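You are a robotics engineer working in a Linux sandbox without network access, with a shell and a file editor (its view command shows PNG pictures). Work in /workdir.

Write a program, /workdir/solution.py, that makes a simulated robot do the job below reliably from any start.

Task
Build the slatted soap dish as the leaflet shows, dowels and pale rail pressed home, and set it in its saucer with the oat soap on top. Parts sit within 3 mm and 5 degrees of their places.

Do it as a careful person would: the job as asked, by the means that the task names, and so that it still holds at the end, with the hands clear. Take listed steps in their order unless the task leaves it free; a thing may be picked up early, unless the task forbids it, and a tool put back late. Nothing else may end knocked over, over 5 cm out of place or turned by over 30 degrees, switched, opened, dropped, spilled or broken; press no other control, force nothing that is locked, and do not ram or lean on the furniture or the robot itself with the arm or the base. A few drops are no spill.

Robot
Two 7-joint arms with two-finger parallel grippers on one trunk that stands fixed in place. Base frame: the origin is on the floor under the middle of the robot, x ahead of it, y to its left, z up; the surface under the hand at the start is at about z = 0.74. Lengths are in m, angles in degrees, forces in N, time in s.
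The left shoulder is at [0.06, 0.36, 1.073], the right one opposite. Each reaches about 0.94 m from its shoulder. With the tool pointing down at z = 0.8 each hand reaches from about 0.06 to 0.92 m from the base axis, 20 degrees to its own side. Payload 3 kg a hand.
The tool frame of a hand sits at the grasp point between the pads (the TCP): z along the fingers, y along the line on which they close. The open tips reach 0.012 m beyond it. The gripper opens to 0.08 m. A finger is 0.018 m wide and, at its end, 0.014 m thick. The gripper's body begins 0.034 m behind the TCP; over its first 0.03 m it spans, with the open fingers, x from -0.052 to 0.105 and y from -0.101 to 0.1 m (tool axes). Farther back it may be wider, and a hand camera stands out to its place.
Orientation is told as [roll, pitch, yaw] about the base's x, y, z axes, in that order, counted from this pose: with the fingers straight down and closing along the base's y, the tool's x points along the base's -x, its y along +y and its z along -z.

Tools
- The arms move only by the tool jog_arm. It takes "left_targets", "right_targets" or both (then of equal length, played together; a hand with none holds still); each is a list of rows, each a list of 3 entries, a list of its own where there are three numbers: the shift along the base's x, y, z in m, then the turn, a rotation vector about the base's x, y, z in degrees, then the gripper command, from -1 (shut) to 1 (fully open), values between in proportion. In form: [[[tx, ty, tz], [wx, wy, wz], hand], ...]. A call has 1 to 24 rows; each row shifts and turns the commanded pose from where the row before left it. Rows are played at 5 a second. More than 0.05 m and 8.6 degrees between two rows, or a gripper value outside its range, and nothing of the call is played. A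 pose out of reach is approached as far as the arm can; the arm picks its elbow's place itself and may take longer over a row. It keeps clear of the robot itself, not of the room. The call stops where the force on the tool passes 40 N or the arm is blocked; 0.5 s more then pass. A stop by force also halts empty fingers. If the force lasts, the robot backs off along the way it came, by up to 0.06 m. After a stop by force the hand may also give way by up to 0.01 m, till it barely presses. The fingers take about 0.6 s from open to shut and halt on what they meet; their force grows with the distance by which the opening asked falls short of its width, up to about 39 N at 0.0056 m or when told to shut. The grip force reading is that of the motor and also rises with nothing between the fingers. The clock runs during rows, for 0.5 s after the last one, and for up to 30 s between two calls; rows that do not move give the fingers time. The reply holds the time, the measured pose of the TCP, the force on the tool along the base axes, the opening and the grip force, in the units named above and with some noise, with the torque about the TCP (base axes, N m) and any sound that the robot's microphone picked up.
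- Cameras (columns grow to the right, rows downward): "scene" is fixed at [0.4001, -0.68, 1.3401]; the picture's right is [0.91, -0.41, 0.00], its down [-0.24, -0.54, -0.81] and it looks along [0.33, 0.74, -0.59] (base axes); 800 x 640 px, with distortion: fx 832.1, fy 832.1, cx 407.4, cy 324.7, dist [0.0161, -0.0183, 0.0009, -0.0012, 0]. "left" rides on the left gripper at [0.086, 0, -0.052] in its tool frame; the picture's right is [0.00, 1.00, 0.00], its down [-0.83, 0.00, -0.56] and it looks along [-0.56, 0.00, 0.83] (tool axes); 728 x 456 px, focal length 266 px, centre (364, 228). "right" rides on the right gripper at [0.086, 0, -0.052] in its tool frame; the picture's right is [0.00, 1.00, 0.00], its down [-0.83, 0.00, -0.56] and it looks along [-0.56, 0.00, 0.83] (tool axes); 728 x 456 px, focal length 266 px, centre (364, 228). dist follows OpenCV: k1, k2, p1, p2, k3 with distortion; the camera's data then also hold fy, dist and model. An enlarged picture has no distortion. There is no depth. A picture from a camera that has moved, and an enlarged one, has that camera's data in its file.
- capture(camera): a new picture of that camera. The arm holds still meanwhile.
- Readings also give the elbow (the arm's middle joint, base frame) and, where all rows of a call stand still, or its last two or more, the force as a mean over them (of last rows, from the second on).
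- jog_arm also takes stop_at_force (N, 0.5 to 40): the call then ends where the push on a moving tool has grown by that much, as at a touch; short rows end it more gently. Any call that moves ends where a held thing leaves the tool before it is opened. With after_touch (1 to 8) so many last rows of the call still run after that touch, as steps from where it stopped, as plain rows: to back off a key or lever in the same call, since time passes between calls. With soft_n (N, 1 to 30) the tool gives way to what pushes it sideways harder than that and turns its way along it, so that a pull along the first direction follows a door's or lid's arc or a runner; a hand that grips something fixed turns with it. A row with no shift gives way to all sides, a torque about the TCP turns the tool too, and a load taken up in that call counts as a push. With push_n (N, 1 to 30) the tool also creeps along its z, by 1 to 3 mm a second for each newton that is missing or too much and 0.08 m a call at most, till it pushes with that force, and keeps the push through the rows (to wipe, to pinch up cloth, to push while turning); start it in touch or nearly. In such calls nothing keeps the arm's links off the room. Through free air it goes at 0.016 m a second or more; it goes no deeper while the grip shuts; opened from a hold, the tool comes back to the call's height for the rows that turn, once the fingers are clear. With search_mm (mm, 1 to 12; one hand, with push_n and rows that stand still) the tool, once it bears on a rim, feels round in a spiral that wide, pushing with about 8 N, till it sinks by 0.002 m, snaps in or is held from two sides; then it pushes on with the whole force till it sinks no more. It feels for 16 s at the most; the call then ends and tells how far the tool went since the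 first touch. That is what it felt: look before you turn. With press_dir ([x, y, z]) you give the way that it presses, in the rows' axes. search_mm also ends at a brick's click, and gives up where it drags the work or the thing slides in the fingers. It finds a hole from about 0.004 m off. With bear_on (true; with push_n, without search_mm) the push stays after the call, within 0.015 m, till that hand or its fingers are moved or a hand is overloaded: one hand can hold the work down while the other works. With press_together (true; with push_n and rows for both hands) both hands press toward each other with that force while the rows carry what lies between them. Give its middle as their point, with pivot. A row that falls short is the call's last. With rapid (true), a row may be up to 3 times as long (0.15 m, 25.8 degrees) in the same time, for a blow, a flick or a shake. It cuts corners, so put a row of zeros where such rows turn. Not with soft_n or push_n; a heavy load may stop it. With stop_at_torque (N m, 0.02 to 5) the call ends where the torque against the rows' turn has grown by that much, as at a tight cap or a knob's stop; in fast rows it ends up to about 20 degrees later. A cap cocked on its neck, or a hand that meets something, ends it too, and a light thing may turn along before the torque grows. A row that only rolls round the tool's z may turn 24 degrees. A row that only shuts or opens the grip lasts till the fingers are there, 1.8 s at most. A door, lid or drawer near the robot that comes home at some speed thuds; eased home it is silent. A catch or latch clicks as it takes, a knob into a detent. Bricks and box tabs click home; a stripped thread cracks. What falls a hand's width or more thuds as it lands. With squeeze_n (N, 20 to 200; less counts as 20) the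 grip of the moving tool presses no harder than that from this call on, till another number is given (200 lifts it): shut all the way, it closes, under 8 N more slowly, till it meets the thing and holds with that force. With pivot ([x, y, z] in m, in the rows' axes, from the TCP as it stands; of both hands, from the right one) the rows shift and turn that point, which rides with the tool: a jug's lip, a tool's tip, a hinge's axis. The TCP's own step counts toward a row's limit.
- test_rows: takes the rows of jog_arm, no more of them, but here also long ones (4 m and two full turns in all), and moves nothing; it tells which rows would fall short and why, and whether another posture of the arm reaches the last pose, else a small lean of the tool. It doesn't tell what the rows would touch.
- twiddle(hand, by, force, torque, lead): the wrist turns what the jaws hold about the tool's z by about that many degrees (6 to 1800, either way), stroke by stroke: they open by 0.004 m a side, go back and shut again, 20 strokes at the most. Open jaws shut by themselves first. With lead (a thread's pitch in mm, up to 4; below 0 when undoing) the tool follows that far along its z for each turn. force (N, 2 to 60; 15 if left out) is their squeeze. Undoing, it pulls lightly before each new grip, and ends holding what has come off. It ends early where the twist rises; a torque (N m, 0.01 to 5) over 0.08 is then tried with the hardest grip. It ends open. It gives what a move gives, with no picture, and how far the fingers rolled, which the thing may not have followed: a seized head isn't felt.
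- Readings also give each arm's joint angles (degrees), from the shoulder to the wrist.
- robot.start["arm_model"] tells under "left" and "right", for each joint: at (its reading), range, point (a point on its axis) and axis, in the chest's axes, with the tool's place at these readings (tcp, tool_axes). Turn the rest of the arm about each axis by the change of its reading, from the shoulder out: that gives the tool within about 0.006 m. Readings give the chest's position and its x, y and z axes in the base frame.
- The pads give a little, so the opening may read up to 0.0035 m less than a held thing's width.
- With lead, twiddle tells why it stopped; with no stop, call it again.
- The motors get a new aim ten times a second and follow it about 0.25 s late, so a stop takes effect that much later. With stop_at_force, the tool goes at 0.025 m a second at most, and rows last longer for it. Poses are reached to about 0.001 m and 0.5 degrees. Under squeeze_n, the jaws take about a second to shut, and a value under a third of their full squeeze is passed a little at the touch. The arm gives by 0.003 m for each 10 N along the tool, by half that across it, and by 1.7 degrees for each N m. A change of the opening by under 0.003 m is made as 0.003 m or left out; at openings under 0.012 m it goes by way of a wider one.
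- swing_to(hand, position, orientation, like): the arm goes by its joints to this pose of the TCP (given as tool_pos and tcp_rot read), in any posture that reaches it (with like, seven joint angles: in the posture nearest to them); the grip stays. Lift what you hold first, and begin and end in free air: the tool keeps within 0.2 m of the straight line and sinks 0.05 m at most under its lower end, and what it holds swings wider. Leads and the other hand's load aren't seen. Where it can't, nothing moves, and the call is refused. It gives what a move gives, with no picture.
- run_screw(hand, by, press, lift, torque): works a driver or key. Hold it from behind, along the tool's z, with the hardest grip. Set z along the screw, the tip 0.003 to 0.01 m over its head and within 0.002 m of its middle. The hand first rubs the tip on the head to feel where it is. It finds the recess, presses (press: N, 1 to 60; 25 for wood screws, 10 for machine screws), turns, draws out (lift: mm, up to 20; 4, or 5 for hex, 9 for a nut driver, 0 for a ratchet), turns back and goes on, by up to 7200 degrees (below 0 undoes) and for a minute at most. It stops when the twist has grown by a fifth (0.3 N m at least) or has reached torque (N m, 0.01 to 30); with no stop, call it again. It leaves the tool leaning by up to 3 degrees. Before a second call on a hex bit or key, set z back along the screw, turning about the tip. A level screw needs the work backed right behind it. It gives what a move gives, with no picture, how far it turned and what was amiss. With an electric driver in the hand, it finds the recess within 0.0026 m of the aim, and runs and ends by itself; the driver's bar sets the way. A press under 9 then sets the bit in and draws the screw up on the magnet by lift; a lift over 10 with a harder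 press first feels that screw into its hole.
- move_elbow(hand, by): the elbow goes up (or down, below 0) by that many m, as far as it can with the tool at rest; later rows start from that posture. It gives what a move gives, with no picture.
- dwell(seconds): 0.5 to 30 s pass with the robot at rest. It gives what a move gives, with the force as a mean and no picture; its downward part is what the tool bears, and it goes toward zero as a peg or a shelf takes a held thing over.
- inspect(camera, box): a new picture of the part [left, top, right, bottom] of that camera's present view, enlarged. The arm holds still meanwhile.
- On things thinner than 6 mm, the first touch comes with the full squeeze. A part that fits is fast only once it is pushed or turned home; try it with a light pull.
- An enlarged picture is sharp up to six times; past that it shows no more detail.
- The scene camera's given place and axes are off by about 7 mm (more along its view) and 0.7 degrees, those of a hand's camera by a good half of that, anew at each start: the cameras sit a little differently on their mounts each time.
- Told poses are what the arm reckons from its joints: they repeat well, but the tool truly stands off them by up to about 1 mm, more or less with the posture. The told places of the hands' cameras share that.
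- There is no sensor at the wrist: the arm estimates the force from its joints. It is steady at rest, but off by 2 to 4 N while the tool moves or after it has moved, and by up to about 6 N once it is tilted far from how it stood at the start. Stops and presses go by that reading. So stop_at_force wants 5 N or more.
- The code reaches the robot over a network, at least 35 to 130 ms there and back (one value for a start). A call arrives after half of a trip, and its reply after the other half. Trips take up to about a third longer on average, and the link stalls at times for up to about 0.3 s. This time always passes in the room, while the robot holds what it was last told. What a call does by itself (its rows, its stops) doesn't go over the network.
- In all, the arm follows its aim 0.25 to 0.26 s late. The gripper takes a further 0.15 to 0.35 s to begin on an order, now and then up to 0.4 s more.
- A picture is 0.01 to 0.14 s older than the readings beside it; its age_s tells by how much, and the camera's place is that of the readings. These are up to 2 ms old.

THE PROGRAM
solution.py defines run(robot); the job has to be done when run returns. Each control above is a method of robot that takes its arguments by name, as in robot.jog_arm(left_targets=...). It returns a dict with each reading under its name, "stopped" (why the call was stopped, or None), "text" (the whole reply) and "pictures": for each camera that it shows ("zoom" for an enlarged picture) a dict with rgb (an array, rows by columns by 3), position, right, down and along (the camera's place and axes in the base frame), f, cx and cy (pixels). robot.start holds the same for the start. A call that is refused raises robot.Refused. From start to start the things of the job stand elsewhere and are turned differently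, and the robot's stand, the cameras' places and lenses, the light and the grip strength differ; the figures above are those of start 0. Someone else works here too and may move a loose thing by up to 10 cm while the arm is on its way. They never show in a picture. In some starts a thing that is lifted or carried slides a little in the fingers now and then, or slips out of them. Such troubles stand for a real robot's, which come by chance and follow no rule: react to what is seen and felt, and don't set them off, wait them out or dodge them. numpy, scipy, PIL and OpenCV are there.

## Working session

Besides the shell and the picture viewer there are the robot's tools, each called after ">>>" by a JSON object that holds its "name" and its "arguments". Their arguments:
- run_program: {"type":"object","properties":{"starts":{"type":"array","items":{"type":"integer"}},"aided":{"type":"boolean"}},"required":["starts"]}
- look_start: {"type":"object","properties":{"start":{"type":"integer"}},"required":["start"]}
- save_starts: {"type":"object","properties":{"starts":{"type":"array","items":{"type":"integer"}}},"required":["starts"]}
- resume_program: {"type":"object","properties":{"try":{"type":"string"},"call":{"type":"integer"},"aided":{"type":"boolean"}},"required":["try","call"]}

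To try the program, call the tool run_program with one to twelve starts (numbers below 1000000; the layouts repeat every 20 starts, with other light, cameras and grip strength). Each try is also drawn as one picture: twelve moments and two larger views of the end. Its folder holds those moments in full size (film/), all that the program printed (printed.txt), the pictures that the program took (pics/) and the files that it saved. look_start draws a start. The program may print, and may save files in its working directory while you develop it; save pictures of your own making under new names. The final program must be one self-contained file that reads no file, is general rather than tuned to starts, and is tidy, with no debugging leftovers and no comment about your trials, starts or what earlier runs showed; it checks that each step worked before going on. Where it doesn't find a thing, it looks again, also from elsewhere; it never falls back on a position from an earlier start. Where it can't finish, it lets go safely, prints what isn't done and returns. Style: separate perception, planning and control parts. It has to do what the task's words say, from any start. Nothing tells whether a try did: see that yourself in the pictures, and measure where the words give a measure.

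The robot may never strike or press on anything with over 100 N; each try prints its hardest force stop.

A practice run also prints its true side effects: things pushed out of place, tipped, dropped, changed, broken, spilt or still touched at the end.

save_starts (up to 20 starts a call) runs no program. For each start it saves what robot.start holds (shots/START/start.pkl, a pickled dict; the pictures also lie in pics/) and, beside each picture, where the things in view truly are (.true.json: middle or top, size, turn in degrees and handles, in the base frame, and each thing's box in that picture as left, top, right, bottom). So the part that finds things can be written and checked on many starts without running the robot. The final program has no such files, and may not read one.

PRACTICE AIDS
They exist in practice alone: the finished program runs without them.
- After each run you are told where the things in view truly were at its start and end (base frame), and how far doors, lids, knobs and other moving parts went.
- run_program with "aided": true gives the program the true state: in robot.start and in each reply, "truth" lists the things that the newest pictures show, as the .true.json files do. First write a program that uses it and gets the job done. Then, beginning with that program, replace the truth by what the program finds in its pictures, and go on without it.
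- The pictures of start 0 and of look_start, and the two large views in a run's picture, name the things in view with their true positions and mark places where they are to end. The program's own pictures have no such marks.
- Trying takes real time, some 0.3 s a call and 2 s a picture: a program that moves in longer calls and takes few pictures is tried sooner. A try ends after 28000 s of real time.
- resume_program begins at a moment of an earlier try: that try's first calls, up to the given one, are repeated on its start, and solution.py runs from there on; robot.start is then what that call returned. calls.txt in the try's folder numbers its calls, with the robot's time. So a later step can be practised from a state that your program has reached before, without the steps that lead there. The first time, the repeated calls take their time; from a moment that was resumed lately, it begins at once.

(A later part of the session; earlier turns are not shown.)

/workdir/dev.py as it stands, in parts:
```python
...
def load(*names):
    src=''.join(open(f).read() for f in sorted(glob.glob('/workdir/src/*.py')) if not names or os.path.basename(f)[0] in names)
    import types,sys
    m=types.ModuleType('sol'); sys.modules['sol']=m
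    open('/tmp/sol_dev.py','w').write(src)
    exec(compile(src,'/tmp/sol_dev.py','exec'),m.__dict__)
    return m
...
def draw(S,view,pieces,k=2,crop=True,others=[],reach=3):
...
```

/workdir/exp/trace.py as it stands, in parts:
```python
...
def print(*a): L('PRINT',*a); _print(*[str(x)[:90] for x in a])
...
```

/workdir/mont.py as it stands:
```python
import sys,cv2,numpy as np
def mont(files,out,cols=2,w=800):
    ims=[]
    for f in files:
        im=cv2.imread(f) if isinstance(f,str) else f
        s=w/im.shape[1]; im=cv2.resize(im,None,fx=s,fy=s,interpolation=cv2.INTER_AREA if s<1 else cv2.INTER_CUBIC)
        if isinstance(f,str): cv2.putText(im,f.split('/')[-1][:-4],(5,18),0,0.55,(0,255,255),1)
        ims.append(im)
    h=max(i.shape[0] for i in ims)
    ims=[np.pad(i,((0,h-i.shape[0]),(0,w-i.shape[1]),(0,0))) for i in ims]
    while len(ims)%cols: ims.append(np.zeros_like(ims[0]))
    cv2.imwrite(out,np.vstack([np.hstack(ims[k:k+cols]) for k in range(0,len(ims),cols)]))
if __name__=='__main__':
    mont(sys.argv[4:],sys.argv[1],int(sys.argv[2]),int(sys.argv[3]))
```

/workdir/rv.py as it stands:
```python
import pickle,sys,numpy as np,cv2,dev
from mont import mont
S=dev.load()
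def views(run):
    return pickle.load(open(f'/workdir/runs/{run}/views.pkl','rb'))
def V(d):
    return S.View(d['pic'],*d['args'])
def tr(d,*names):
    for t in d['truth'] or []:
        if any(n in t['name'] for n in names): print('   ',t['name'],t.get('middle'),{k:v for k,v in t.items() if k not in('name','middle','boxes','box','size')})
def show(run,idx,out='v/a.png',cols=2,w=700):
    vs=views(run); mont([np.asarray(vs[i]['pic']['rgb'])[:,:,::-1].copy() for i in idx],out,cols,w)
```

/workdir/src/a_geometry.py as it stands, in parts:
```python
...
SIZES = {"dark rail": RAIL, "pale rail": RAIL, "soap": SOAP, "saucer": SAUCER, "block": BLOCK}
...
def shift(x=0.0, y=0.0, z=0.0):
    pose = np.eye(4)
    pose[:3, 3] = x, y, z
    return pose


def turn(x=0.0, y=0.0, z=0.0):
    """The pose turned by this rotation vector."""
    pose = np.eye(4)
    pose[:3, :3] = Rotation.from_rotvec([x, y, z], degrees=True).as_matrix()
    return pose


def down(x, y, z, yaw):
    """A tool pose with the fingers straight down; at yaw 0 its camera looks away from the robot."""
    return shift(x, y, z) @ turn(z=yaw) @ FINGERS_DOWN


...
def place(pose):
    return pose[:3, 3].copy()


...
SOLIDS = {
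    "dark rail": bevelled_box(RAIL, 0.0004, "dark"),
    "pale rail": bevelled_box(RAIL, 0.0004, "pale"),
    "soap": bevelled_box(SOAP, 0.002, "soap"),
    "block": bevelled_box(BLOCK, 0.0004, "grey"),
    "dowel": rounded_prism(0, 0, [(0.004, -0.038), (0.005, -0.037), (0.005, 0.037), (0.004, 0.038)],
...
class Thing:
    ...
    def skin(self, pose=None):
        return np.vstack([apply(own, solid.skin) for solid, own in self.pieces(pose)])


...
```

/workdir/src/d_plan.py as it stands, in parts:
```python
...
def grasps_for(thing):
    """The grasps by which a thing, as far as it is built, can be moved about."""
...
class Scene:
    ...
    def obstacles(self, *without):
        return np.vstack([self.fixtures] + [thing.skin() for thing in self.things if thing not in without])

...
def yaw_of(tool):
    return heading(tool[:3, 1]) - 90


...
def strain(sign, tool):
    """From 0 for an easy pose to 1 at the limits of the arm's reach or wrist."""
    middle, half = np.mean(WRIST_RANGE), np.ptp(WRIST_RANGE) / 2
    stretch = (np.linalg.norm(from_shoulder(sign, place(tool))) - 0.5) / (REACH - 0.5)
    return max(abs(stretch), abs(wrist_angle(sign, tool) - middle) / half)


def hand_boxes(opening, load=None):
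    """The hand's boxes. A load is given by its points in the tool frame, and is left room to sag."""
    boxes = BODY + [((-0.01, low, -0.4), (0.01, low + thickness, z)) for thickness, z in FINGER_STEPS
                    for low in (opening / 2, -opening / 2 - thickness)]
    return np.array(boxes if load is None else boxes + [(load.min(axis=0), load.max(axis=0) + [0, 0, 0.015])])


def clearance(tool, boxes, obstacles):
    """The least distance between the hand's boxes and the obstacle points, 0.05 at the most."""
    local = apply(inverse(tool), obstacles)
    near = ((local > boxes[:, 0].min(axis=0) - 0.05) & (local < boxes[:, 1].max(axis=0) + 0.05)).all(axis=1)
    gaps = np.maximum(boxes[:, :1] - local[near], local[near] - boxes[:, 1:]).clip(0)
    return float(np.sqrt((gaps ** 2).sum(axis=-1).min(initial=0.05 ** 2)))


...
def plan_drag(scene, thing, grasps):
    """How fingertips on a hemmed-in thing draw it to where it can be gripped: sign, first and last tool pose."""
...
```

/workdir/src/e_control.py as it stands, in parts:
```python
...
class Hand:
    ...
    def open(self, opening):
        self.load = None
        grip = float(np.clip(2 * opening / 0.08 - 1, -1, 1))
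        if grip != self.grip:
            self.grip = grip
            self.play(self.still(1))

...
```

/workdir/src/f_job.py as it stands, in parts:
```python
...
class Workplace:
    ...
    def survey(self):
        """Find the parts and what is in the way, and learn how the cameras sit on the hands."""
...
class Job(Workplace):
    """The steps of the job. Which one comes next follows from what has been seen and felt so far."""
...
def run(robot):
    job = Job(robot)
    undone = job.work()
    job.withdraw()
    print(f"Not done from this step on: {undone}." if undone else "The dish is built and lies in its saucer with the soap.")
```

```bash
cd /workdir && grep -n "laid\|locate soap" runs/018_start5/trace.txt | head -20 | cut -c1-200; grep -n "jog left" runs/018_start1/trace.txt | head -3 | cut -c1-900; sed -n 300,316p runs/018_start1/calls.txt | cut -c1-250
```

```text
91:[332 506s]   laid [0.001  0.3335] [ 0.2076 18.6796]
92:[337 513s]   locate soap v 45 [ 0.6015 -0.2589  0.753 ] 57.7 d [-0.3  0.5  0.2] q 0.99 seen 1.0
104:[365 549s]   locate soap v 49 [ 0.5836 -0.0516  0.775 ] 38.9 d [-4.1  2.3  0.3] q 0.45 seen 1.0
105:[365 549s]   locate soap v 49 [ 0.5851 -0.0501  0.775 ] 38.6 d [-2.6  3.9  0. ] q 0.56 seen 1.0
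106:[365 549s]   laid [0.0011 0.3231] [0.0042 0.1798]
107:[369 555s]   locate soap v 50 [ 0.5876 -0.0536  0.775 ] 38.5 d [ 2.4 -3.6 -0.2] q 0.99 seen 1.0
116:[392 585s]   locate soap v 53 [ 0.5888 -0.0516  0.775 ] 39.3 d [0.9 1.5 0.3] q 0.46 seen 1.0
117:[392 585s]   locate soap v 53 [ 0.5866 -0.0489  0.775 ] 38.9 d [-1.3  4.2 -0. ] q 0.6 seen 1.0
118:[392 585s]   laid [0.0011 0.2927] [0.0048 0.1252]
119:[396 592s]   locate soap v 54 [ 0.5887 -0.0516  0.775 ] 39.2 d [ 2.2 -2.7  0.2] q 0.95 seen 1.0
129:[418 620s]   locate soap v 57 [ 0.5858 -0.0499  0.775 ] 38.7 d [-2.3  3.7  0.1] q 0.56 seen 1.0
130:[418 620s]   locate soap v 57 [ 0.5858 -0.0499  0.775 ] 38.7 d [-2.3  3.7  0.1] q 0.56 seen 1.0
131:[418 620s]   laid [0.0011 0.3397] [0.004  0.1149]
132:[422 627s]   locate soap v 58 [ 0.5878 -0.0535  0.775 ] 38.5 d [ 2.  -3.6 -0.1] q 0.97 seen 1.0
142:[447 659s]   locate soap v 61 [ 0.5857 -0.0499  0.775 ] 39.2 d [-2.   3.3 -0.2] q 0.53 seen 1.0
143:[447 659s]   locate soap v 61 [ 0.5855 -0.0498  0.775 ] 39.0 d [-2.2  3.4 -0.4] q 0.5 seen 1.0
144:[447 659s]   laid [0.0011 0.3233] [0.0041 0.3445]
145:[451 665s]   locate soap v 62 [ 0.5879 -0.053   0.775 ] 39.6 d [ 2.1 -3.1  0.4] q 0.98 seen 1.0
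155:[477 698s]   locate soap v 65 [ 0.5857 -0.0496  0.775 ] 38.6 d [-1.9  3.6 -0. ] q 0.59 seen 1.0
156:[477 698s]   locate soap v 65 [ 0.5857 -0.0495  0.775 ] 38.6 d [-1.9  3.7 -0. ] q 0.59 seen 1.0
87:[314 484s]   jog left [0.672  0.0063 1.0716] op 0.0292 F [-1.2, 0.4, 1.1]  ['left hand out of reach, approached as far as the arm can: row 8 (row 8: joint 1 at its end (1 is at the shoulder); short by 0.009 m and 0.0 degrees)']
89:[316 486s]   jog left [0.6724 0.008  1.0761] op 0.0292 F [-0.5, -1.5, -1.2]  ['left hand out of reach, approached as far as the arm can: row 2 (row 2: joint 1 at its end (1 is at the shoulder); short by 0.004 m and 0.0 degrees)']
300 466.2 s jog_arm
301 467.7 s jog_arm
302 468.7 s jog_arm
303 469.8 s jog_arm
304 470.8 s jog_arm
305 471.8 s jog_arm
306 472.9 s jog_arm
307 473.9 s jog_arm
308 474.9 s jog_arm
309 476.0 s jog_arm
310 477.2 s jog_arm
311 478.4 s jog_arm
312 480.0 s jog_arm
313 481.3 s jog_arm
314 483.5 s jog_arm
315 484.8 s jog_arm
316 485.8 s jog_arm
```

```bash
cd /workdir && cat > /tmp/a.py <<'E'
from rv import *
vs=views('018_start5')
ims=[]
for i in (49,50):
    d=vs[i]; v=V(d); tr(d,'soap','rail','saucer')
    print(S.place(v.tool),S.yaw_of(v.tool))
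    t=[t for t in d['truth'] if t['name'].endswith('soap') or 'oat' in t['name']][0]
    pose=S.shift(0.5876,-0.0536,0.775)@S.turn(z=38.5)
    ims.append(dev.draw(S,v,[(S.SOLIDS['soap'],pose)],k=4))
mont(ims,'v/a.png',2,700)
E
python3 /tmp/a.py || PYTHONPATH=. python3 /tmp/a.py
```

```text
    drip saucer None {'centre': [0.587, -0.055, 0.746], 'yaw': 39.0, 'tilt': 0, 'foot_top_z': [0.74, 0.753]}
    dark rail None {'centre': [0.611, -0.084, 0.758], 'yaw': 39.0, 'tilt': 90, 'foot_top_z': [0.745, 0.77]}
    oat soap None {'centre': [0.588, -0.055, 0.775], 'yaw': -141.0, 'tilt': 0, 'foot_top_z': [0.762, 0.789]}
    pale rail None {'centre': [0.565, -0.026, 0.758], 'yaw': -141.0, 'tilt': 90, 'foot_top_z': [0.745, 0.77]}
[ 0.5812 -0.045   0.8467] -231.0
    drip saucer None {'centre': [0.587, -0.055, 0.746], 'yaw': 39.0, 'tilt': 0, 'foot_top_z': [0.74, 0.753]}
    dark rail None {'centre': [0.611, -0.084, 0.758], 'yaw': 39.0, 'tilt': 90, 'foot_top_z': [0.745, 0.77]}
    oat soap None {'centre': [0.588, -0.055, 0.775], 'yaw': -141.0, 'tilt': 0, 'foot_top_z': [0.762, 0.789]}
    pale rail None {'centre': [0.565, -0.026, 0.758], 'yaw': -141.0, 'tilt': 90, 'foot_top_z': [0.745, 0.77]}
[ 0.5854 -0.0495  0.8365] 39.00052360329471
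```

View /workdir/v/a.png

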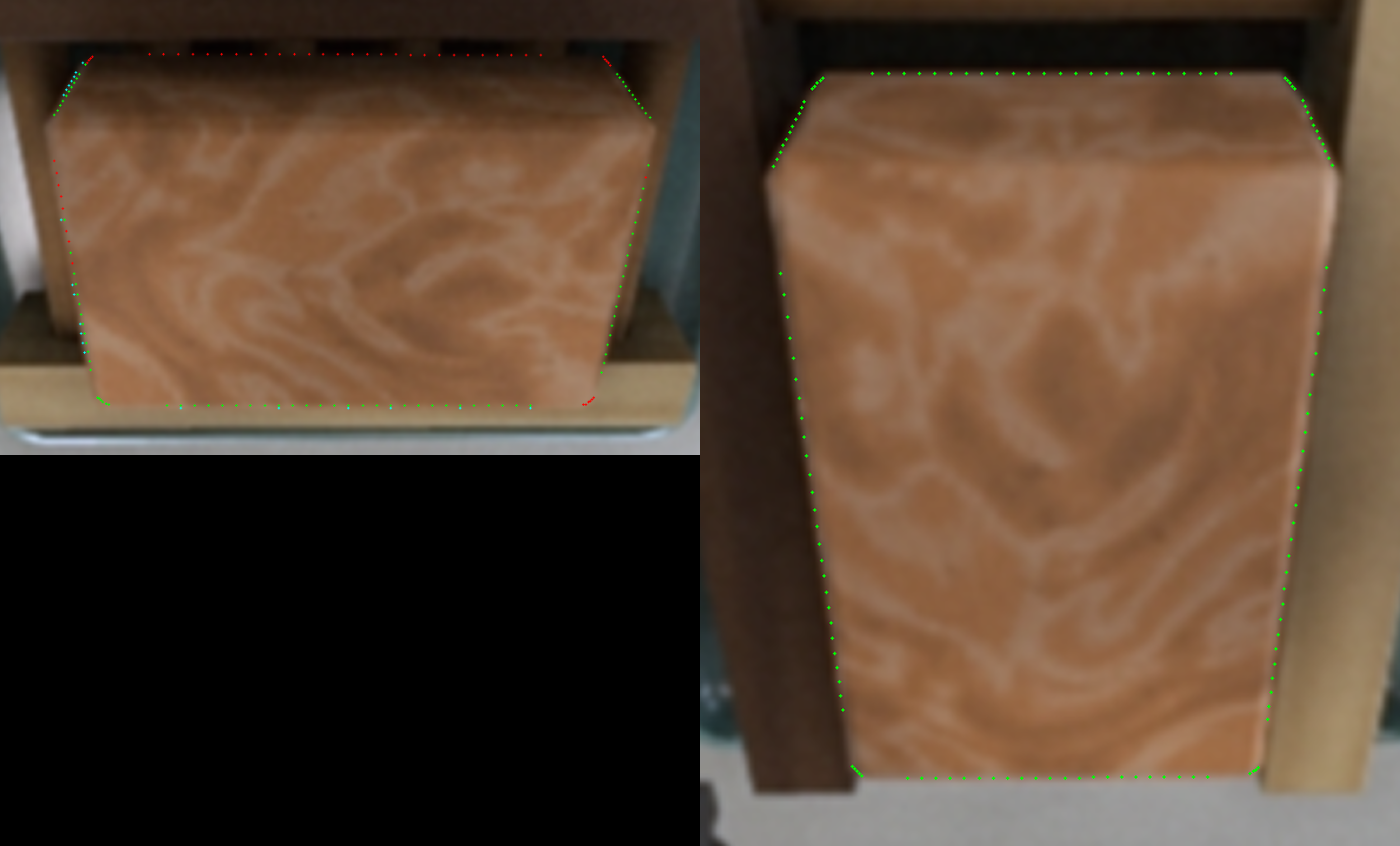

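```bash
cd /workdir && cat sv.py lay.py mont.py | cut -c1-200; ls runs | tr '\n' ' '; python3 - <<'E'
import pickle
st=pickle.load(open('/workdir/shots/1/start.pkl','rb'))
import json
for s in ('left','right'):
    m=st['arm_model'][s]
    print(m if not isinstance(m,dict) else {k:(v if k!='joints' else [(j['range'],j['axis']) for j in v]) for k,v in m.items()})
E
```

```text
from dev import *
import pickle,glob
def logs(i): return pickle.load(open(sorted(glob.glob(f'/workdir/runs/01[1-9]_start{i}/log.pkl'))[0],'rb'))
def things(log):
    T={}
    for e in log:
        for t in e['truth'] or []: T[(t['name'],tuple(t['centre']))]=t
    return list(T.values())
def true_pose(S,T,name):
    t=[t for t in T if t['name']=={'soap':'oat soap','saucer':'drip saucer','block':'dowel block'}.get(name,name)][0]
    z=0.74+{'soap':.013,'saucer':.0065,'block':.012}.get(name,.0075)
    return S.shift(*t['centre'][:2],z)@S.turn(z=t['yaw']+(90 if name=='block' else 0))
def views_of(S,L,side):
    V=[];w=None
    for e in L:
        if e['side']==side and e['tag'][0]=='s':
            v=S.View(e['pic'],e['tool'],e['opening'],np.zeros(6),w); w=v.white if w is None else w; V.append(v)
    return V
import json,glob,pickle,cv2,numpy as np
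def truth(i):
    T={}
    for f in glob.glob(f'shots/{i}/pics/*.true.json'):
        for t in json.load(open(f))['things']:
            T[(t['name'],tuple(t['centre']))]=t
    return list(T.values())
if __name__=='__main__':
  tiles=[]
  for i in range(20):
    im=np.full((330,440,3),255,np.uint8)
    P=lambda p:(int((0.45-p[1])*400),int((1.05-p[0])*400))
    for t in truth(i):
        a=np.radians(t['yaw']);u=np.array([np.cos(a),np.sin(a)]);v=np.array([-u[1],u[0]]);c=np.array(t['centre'][:2])
        pts=[P(c+u*s*t['size'][0]/2+v*r*t['size'][1]/2) for s,r in[(1,1),(1,-1),(-1,-1),(-1,1)]]
        col={'drip saucer':(160,160,0),'dark rail':(20,40,90),'pale rail':(60,190,220),'oat soap':(0,110,255),'leaflet':(200,200,200),'slat dowel':(0,0,255),'dowel block':(0,0,0)}.get(t['name'],(255,0
        cv2.polylines(im,[np.array(pts)],True,col,2)
    for x in (0.4,0.6,0.8): cv2.line(im,P((x,.45)),P((x,-.65)),(230,230,230),1)
    for y in (0.2,0,-0.2,-0.4): cv2.line(im,P((0.2,y)),P((1.05,y)),(230,230,230),1)
    cv2.putText(im,str(i),(5,20),0,0.7,(0,0,0),2); cv2.rectangle(im,(0,0),(439,329),(0,0,0))
    tiles.append(im)
  cv2.imwrite('v/a.png',np.vstack([np.hstack(tiles[k*4:k*4+4]) for k in range(5)]))
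import sys,cv2,numpy as np
def mont(files,out,cols=2,w=800):
    ims=[]
    for f in files:
        im=cv2.imread(f) if isinstance(f,str) else f
        s=w/im.shape[1]; im=cv2.resize(im,None,fx=s,fy=s,interpolation=cv2.INTER_AREA if s<1 else cv2.INTER_CUBIC)
        if isinstance(f,str): cv2.putText(im,f.split('/')[-1][:-4],(5,18),0,0.55,(0,255,255),1)
        ims.append(im)
    h=max(i.shape[0] for i in ims)
    ims=[np.pad(i,((0,h-i.shape[0]),(0,w-i.shape[1]),(0,0))) for i in ims]
    while len(ims)%cols: ims.append(np.zeros_like(ims[0]))
    cv2.imwrite(out,np.vstack([np.hstack(ims[k:k+cols]) for k in range(0,len(ims),cols)]))
if __name__=='__main__':
    mont(sys.argv[4:],sys.argv[1],int(sys.argv[2]),int(sys.argv[3]))
002_start1 003_start0 004_start0 005_start0 006_start0 007_start0 008_start0 009_start0 010_start0 011_start0 011_start1 011_start13 011_start2 011_start5 011_start8 012_start0 013_start0 014_start0 015_start1 015_start10 015_start2 015_start3 015_start4 015_start5 015_start6 015_start7 015_start8 015_start9 016_start0 017_start6 018_start1 018_start2 018_start3 018_start5 {'at': [12.89, 18.93, 4.94, 101.0, -1.92, 60.13, 18.52], 'range': [[-164.0, 164.0], [-99.0, 99.0], [-164.0, 164.0], [6.0, 174.0], [-164.0, 164.0], [-33.0, 179.0], [-209.0, 119.0]], 'point': [[0.06, 0.36, 0.0], [0.06, 0.36, 0.0], [0.1599, 0.3371, 0.2989], [0.2341, 0.3129, 0.2722], [0.5898, 0.1968, 0.1526], [0.5898, 0.1968, 0.1526], [0.6733, 0.1689, 0.0456]], 'axis': [[0.0, 0.0, -1.0], [0.2231, 0.9748, 0.0], [-0.3163, 0.0724, -0.9459], [0.3017, 0.953, -0.028], [-0.8225, 0.275, 0.4979], [0.3176, 0.9482, 0.0011], [-0.0005, -0.0009, 1.0]], 'slides': [False, False, False, False, False, False, False], 'tcp': [0.6733, 0.169, -0.0544], 'tool_axes': [[-1.0, 0.0001, -0.0005], [0.0001, 1.0, 0.0009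], [0.0005, 0.0009, -1.0]]}
{'at': [6.45, -6.32, 5.61, 125.33, 0.67, 60.99, 11.63], 'range': [[-164.0, 164.0], [-99.0, 99.0], [-164.0, 164.0], [6.0, 174.0], [-164.0, 164.0], [-33.0, 179.0], [-209.0, 119.0]], 'point': [[0.06, -0.36, 0.0], [0.06, -0.36, 0.0], [0.0255, -0.3639, 0.3141], [0.1056, -0.3467, 0.3231], [0.4734, -0.2697, 0.2088], [0.4734, -0.2697, 0.2088], [0.5595, -0.2519, 0.1017]], 'axis': [[0.0, 0.0, 1.0], [-0.1123, 0.9937, 0.0], [-0.1093, -0.0123, 0.9939], [-0.2082, 0.978, -0.0107], [0.8561, 0.1769, -0.4855], [-0.2027, 0.9792, -0.0006], [-0.0004, -0.0007, -1.0]], 'slides': [False, False, False, False, False, False, False], 'tcp': [0.5595, -0.252, 0.0017], 'tool_axes': [[-1.0, -0.0011, 0.0004], [-0.0011, 1.0, -0.0007], [-0.0004, -0.0007, -1.0]]}
```

```bash
cd /workdir && cat > off.py <<'E'
# offline: rebuild the job's scene from the survey views of a run
from rv import *
import pickle,os
class Rb:
    Refused=Exception
    def __init__(s,k): s.start=pickle.load(open(f'/workdir/shots/{k%20}/start.pkl','rb'))
def job_from(run):
    vs=views(run); j=S.Job(Rb(int(run.split('start')[1])))
    q=[[V(d) for d in vs[:4]],[V(d) for d in vs[4:8]]]
    j.look_from=lambda hand,poses:q.pop(0)
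    j.survey(); j.vs=vs
    return j
def plot(j,extra=[],out='v/a.png',k=1600,c=(0.62,-0.15),half=0.3):
    n=int(2*half*k); im=np.full((n,n,3),255,np.uint8)
    P=lambda p:(int((c[1]+half-p[1])*k),int((c[0]+half-p[0])*k))
    F=j.scene.fixtures
    for p in F[np.argsort(F[:,2])]:
        g=int(np.clip((p[2]-0.74)/0.1,0,1)*255); cv2.circle(im,P(p),2,(g,0,255-g) if p[2]<0.85 else (220,220,220),-1)
    for t in j.scene.things:
        for p in t.skin()[::2]: cv2.circle(im,P(p),1,(0,140,0),-1)
    T={}
    for d in j.vs[:8]:
        for t in d['truth'] or []: T[(t['name'],tuple(np.round(t['centre'],2)))]=t
    for t in T.values():
        if 'size' not in t: continue
        a=np.radians(t['yaw']);u=np.array([np.cos(a),np.sin(a)]);v=np.array([-u[1],u[0]]);cc=np.array(t['centre'][:2])
        cv2.polylines(im,[np.array([P(cc+u*s*t['size'][0]/2+v*r*t['size'][1]/2) for s,r in[(1,1),(1,-1),(-1,-1),(-1,1)]])],True,(0,0,0),1)
    for pts in extra:
        for p in pts: cv2.circle(im,P(p),1,(0,160,255),-1)
    if out: cv2.imwrite(out,im)
    return im,T
E
cat > /tmp/a.py <<'E'
from off import *
ims=[]
for r in ('018_start2','018_start3'):
    j=job_from(r); im,T=plot(j,out=None,c=(0.62,-0.2),half=0.25); ims.append(im)
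    for t in T.values():
        if t['name'] not in('slat dowel',): print(t['name'],t['centre'],t['size'],t['yaw'])
    ims.append(np.asarray(j.vs[5]['pic']['rgb'])[:,:,::-1].copy())
mont(ims,'v/a.png',2,750)
E
PYTHONPATH=. python3 /tmp/a.py
```

```text
Traceback (most recent call last):
  File "/tmp/a.py", line 1, in <module>
    from off import *
  File "/workdir/off.py", line 2, in <module>
    from rv import *
  File "/workdir/rv.py", line 1, in <module>
    import pickle,sys,numpy as np,cv2,dev
ModuleNotFoundError: No module named 'cv2'
```

View /workdir/v/a.png

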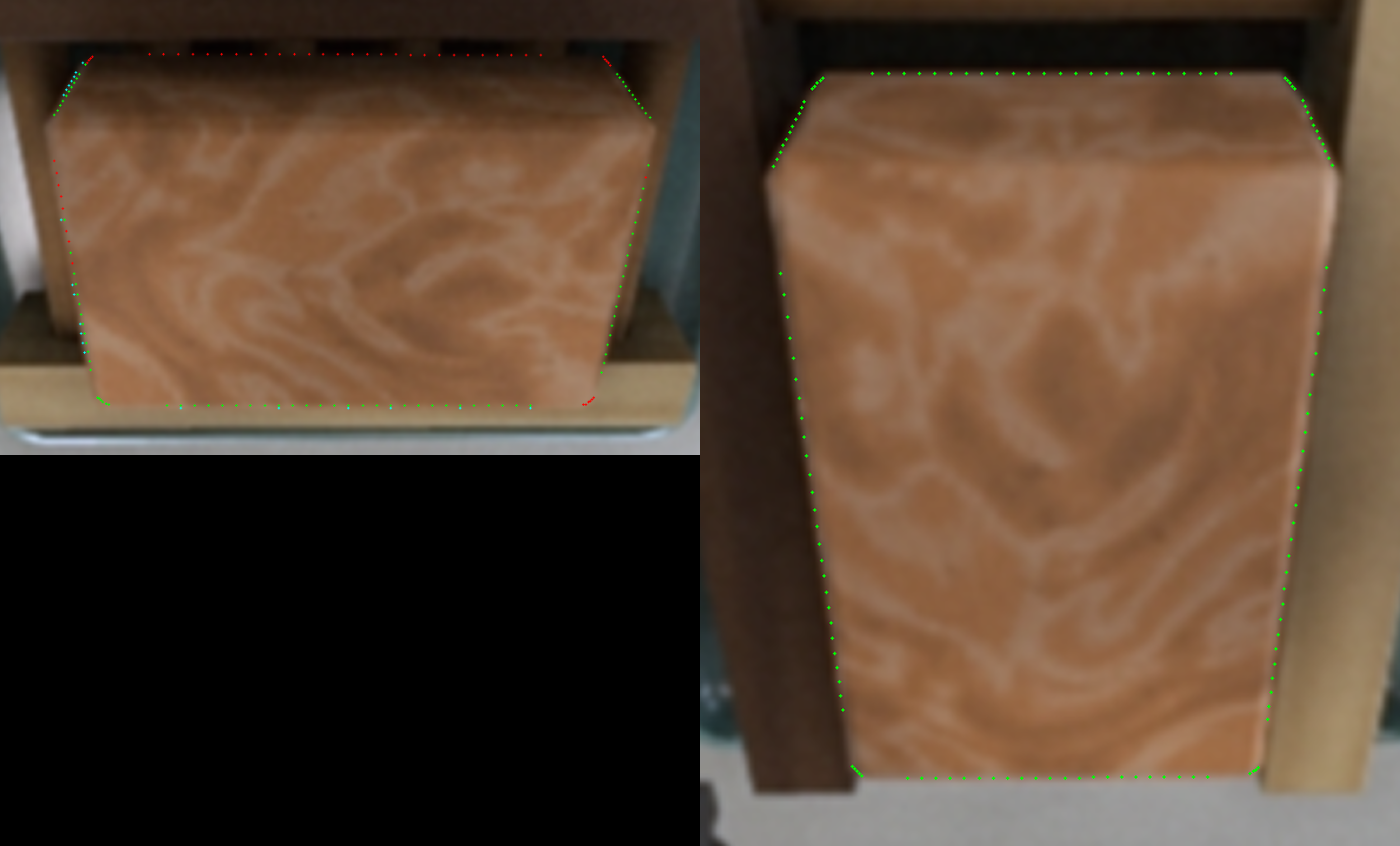

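```bash
cd /workdir && echo $PYTHONPATH; cp /tmp/a.py t.py && python3 t.py
```

```text
drip saucer [0.638, -0.077, 0.746] [0.148, 0.126, 0.013] -85.0
dark rail [0.455, -0.052, 0.747] [0.127, 0.025, 0.015] -107.0
oat soap [0.51, -0.198, 0.753] [0.08, 0.05, 0.026] -67.0
pale rail [0.614, -0.362, 0.747] [0.127, 0.025, 0.015] 10.0
mint lip balm [0.555, -0.478, 0.776] [0.015, 0.015, 0.062] -75.0
rose lip balm [0.555, -0.432, 0.776] [0.015, 0.015, 0.062] -125.0
mint lip balm [0.605, -0.478, 0.776] [0.015, 0.015, 0.062] -150.0
honey lip balm [0.605, -0.432, 0.776] [0.015, 0.015, 0.062] -25.0
dowel block [0.617, 0.128, 0.752] [0.076, 0.116, 0.024] -100.0
pouring block [0.605, -0.455, 0.75] [0.09, 0.144, 0.02] -90.0
honey lip balm [0.655, -0.432, 0.776] [0.015, 0.015, 0.062] -100.0
rose lip balm [0.655, -0.478, 0.776] [0.015, 0.015, 0.062] -50.0
drip saucer [0.676, -0.01, 0.746] [0.148, 0.126, 0.013] -92.0
dark rail [0.541, 0.035, 0.747] [0.127, 0.025, 0.015] -131.0
oat soap [0.691, -0.275, 0.753] [0.08, 0.05, 0.026] -103.0
pale rail [0.558, -0.216, 0.747] [0.127, 0.025, 0.015] -14.0
mint lip balm [0.555, -0.428, 0.776] [0.015, 0.015, 0.062] -75.0
rose lip balm [0.555, -0.382, 0.776] [0.015, 0.015, 0.062] -125.0
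mint lip balm [0.605, -0.428, 0.776] [0.015, 0.015, 0.062] -150.0
honey lip balm [0.605, -0.382, 0.776] [0.015, 0.015, 0.062] -25.0
pouring block [0.605, -0.405, 0.75] [0.09, 0.144, 0.02] -90.0
display stand [0.625, -0.59, 0.766] [0.176, 0.14, 0.052] -90.0
dowel block [0.599, 0.208, 0.752] [0.076, 0.116, 0.024] -112.0
leaflet [0.911, -0.033, 0.873] [0.42, 0.193, 0.265] -102.0
honey lip balm [0.655, -0.382, 0.776] [0.015, 0.015, 0.062] -100.0
rose lip balm [0.655, -0.428, 0.776] [0.015, 0.015, 0.062] -50.0
```

View /workdir/v/a.png

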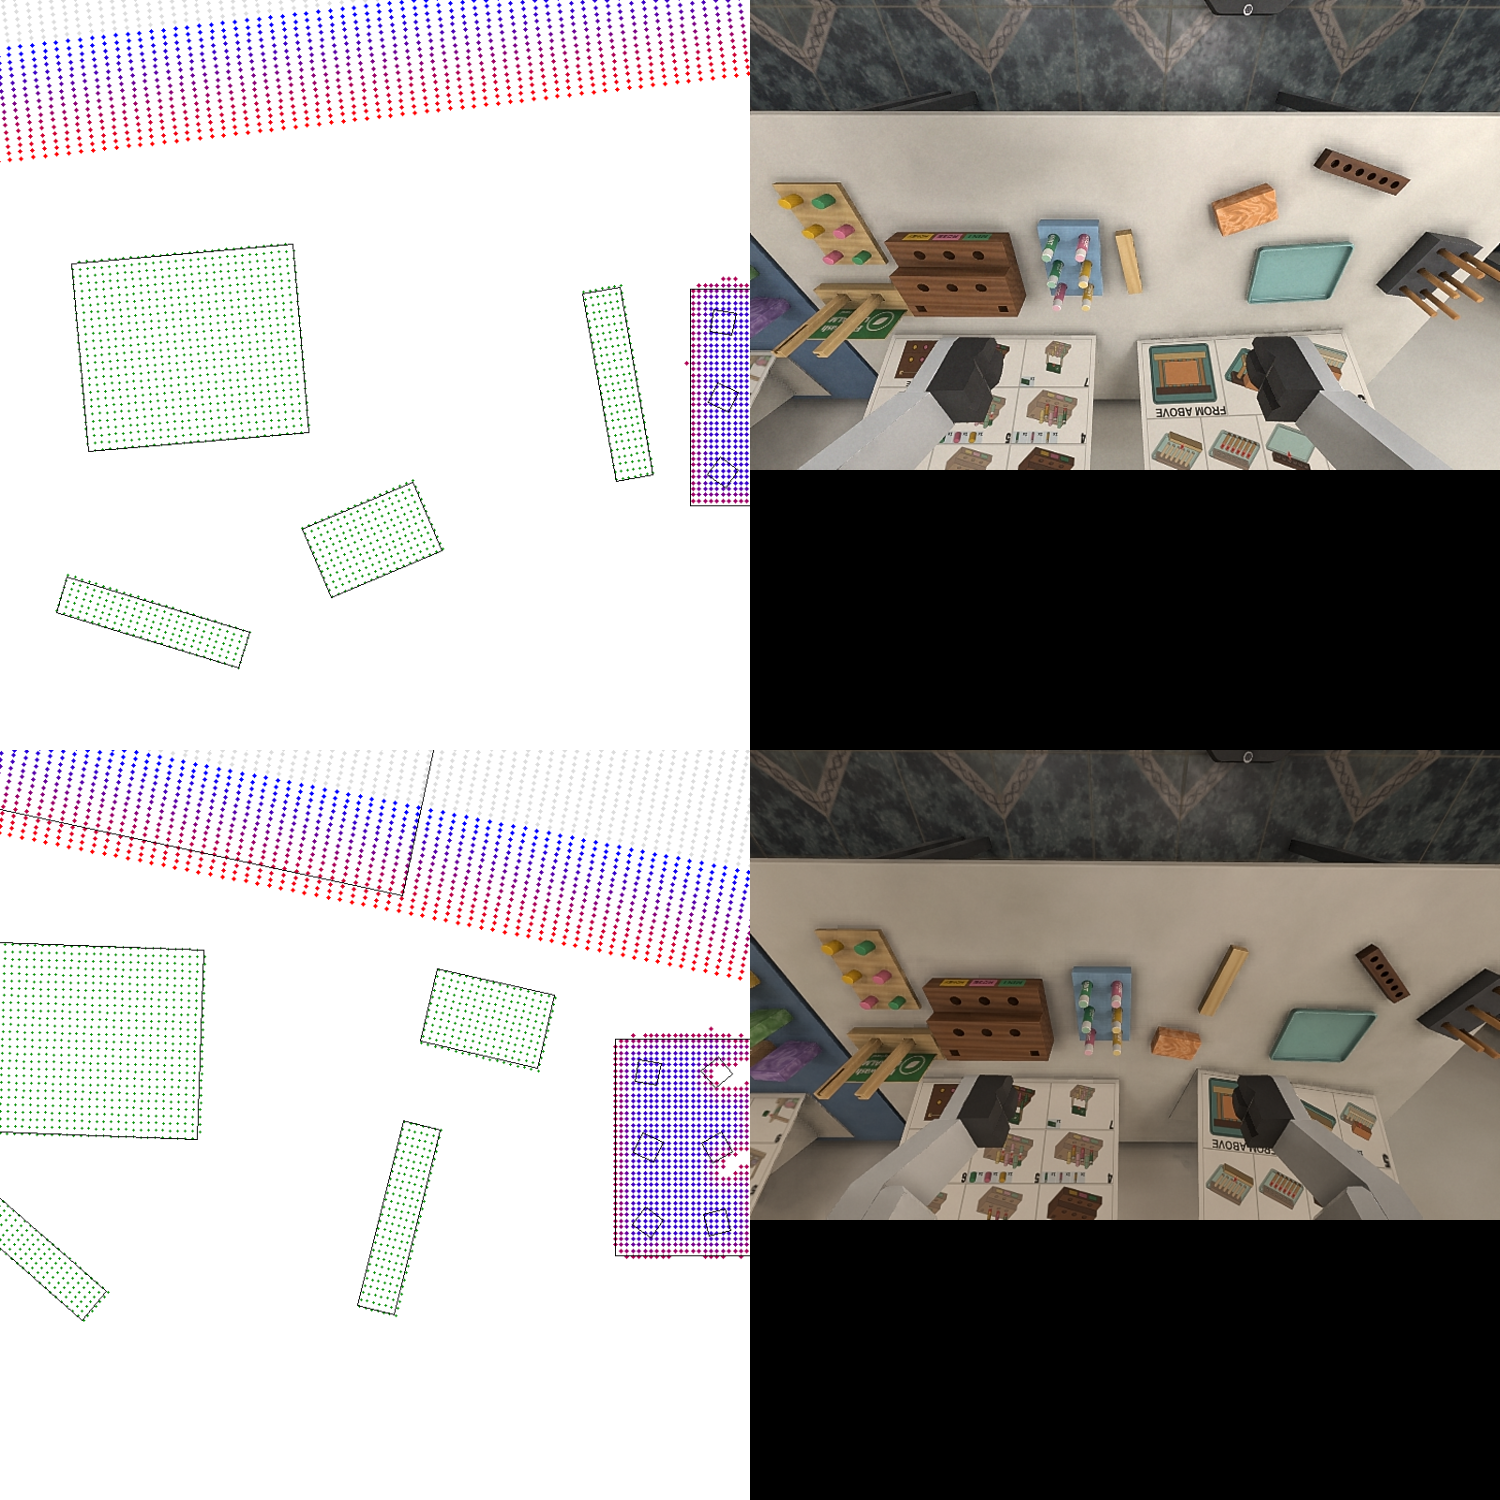

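```bash
cd /workdir && cat > t.py <<'E'
from off import *
import time
for r,n in (('018_start2','pale'),('018_start3','soap')):
    j=job_from(r); th=getattr(j,n); sc=j.scene
    ob=sc.obstacles(th)
    others, rim = S.cKDTree(ob[:, :2]), th.skin()[::3]
    print('least',others.query(rim[:, :2])[0].min())
    for yaw in (90,-90,0,180):
        t=th.pose@S.down(0,0,S.SIZES[th.name][2]/2+0.012,yaw)
        print(yaw,[(round(S.strain(s,t),2),round(S.clearance(t,S.hand_boxes(0.03),ob),4)) for s in (1,-1)])
    t0=time.time(); p=S.plan_drag(sc,th,S.grasps_for(th)); print(p and (p[0],S.place(p[1]),S.place(p[2])),time.time()-t0)
E
python3 t.py; grep -n "PRINT\|search\|DID" runs/018_start2/trace.txt | head -20 | cut -c1-160;  grep -n "PRINT\|search\|DID" runs/018_start3/trace.txt | head -20 | cut -c1-160
```

```text
least 0.026492214003866418
90 [(np.float64(1.44), 0.0), (np.float64(0.38), 0.0)]
-90 [(np.float64(1.44), 0.0023), (np.float64(0.86), 0.0023)]
0 [(np.float64(1.44), 0.0), (np.float64(0.24), 0.0)]
180 [(np.float64(1.44), 0.0), (np.float64(1.0), 0.0)]
None 0.3822193145751953
least 0.033579439534839564
90 [(np.float64(1.38), 0.0), (np.float64(0.79), 0.0)]
-90 [(np.float64(1.38), 0.0), (np.float64(0.47), 0.0)]
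0 [(np.float64(1.38), 0.004), (np.float64(0.47), 0.004)]
180 [(np.float64(1.38), 0.0052), (np.float64(1.08), 0.0052)]
None 0.09782576560974121
3:[23 44s]   search dark rail (array([ 0.4556, -0.0523,  0.7475]), 73)
4:[23 44s]   search pale rail (array([ 0.615 , -0.3624,  0.7475]), 10)
5:[23 44s]   search soap (array([ 0.5109, -0.1984,  0.753 ]), -67)
6:[23 44s]   search saucer (array([ 0.6385, -0.077 ,  0.7465]), -85)
7:[23 44s]   search block (array([0.6179, 0.1277, 0.752 ]), -10)
10:[40 96s] PRINT get ready: there is no way to get at the pale rail
11:[51 120s]   search block (array([0.6185, 0.128 , 0.752 ]), -10)
12:[51 120s]   search saucer (array([ 0.639 , -0.0772,  0.7465]), -85)
13:[51 120s]   search pale rail (array([ 0.6151, -0.3625,  0.7475]), 10)
14:[51 120s]   search dark rail (array([ 0.4558, -0.0522,  0.7475]), -107)
15:[51 120s]   search soap (array([ 0.5111, -0.1987,  0.753 ]), -67)
16:[51 120s]   DID look_again []
19:[68 164s] PRINT get ready: there is no way to get at the pale rail
20:[78 182s]   search block (array([0.6178, 0.1276, 0.752 ]), -10)
21:[78 182s]   search saucer (array([ 0.6383, -0.0772,  0.7465]), -85)
22:[78 182s]   search pale rail (array([ 0.6147, -0.3628,  0.7475]), 10)
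23:[78 182s]   search dark rail (array([ 0.4553, -0.0526,  0.7475]), -107)
24:[78 182s]   search soap (array([ 0.5107, -0.199 ,  0.753 ]), -67)
25:[78 182s]   DID look_again []
28:[99 242s] PRINT get ready: there is no way to get at the pale rail
3:[23 44s]   search dark rail (array([0.5404, 0.034 , 0.7475]), 49)
4:[23 44s]   search pale rail (array([ 0.5576, -0.2169,  0.7475]), -14)
5:[23 44s]   search soap (array([ 0.6896, -0.2757,  0.753 ]), 77)
6:[23 44s]   search saucer (array([ 0.6758, -0.011 ,  0.7465]), 88)
7:[23 44s]   search block (array([0.5988, 0.2075, 0.752 ]), -22)
65:[238 330s]   DID press_dowel [0, (0.0, 0.0)]
95:[329 471s] PRINT lay the soap on the dish: there is no way to get at the soap
96:[340 494s]   search block (array([0.5957, 0.208 , 0.752 ]), -23)
97:[340 494s]   search saucer (array([ 0.6756, -0.0096,  0.745 ]), 88)
98:[340 494s]   search dark rail (array([ 0.7124, -0.0097,  0.7555]), -93)
99:[340 494s]   search soap (array([ 0.6892, -0.2755,  0.753 ]), 77)
100:[340 494s]   DID look_again []
101:[340 494s] PRINT lay the soap on the dish: there is no way to get at the soap
102:[352 529s]   search block (array([0.5972, 0.2074, 0.752 ]), -23)
103:[352 529s]   search saucer (array([ 0.677 , -0.0112,  0.745 ]), 88)
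104:[352 529s]   search dark rail (array([ 0.7136, -0.0129,  0.7555]), -92)
105:[352 529s]   search soap (array([ 0.6905, -0.2761,  0.753 ]), 77)
106:[352 529s]   DID look_again []
107:[352 529s] PRINT lay the soap on the dish: there is no way to get at the soap
108:[363 564s]   search block (array([0.596 , 0.2082, 0.752 ]), -23)
```

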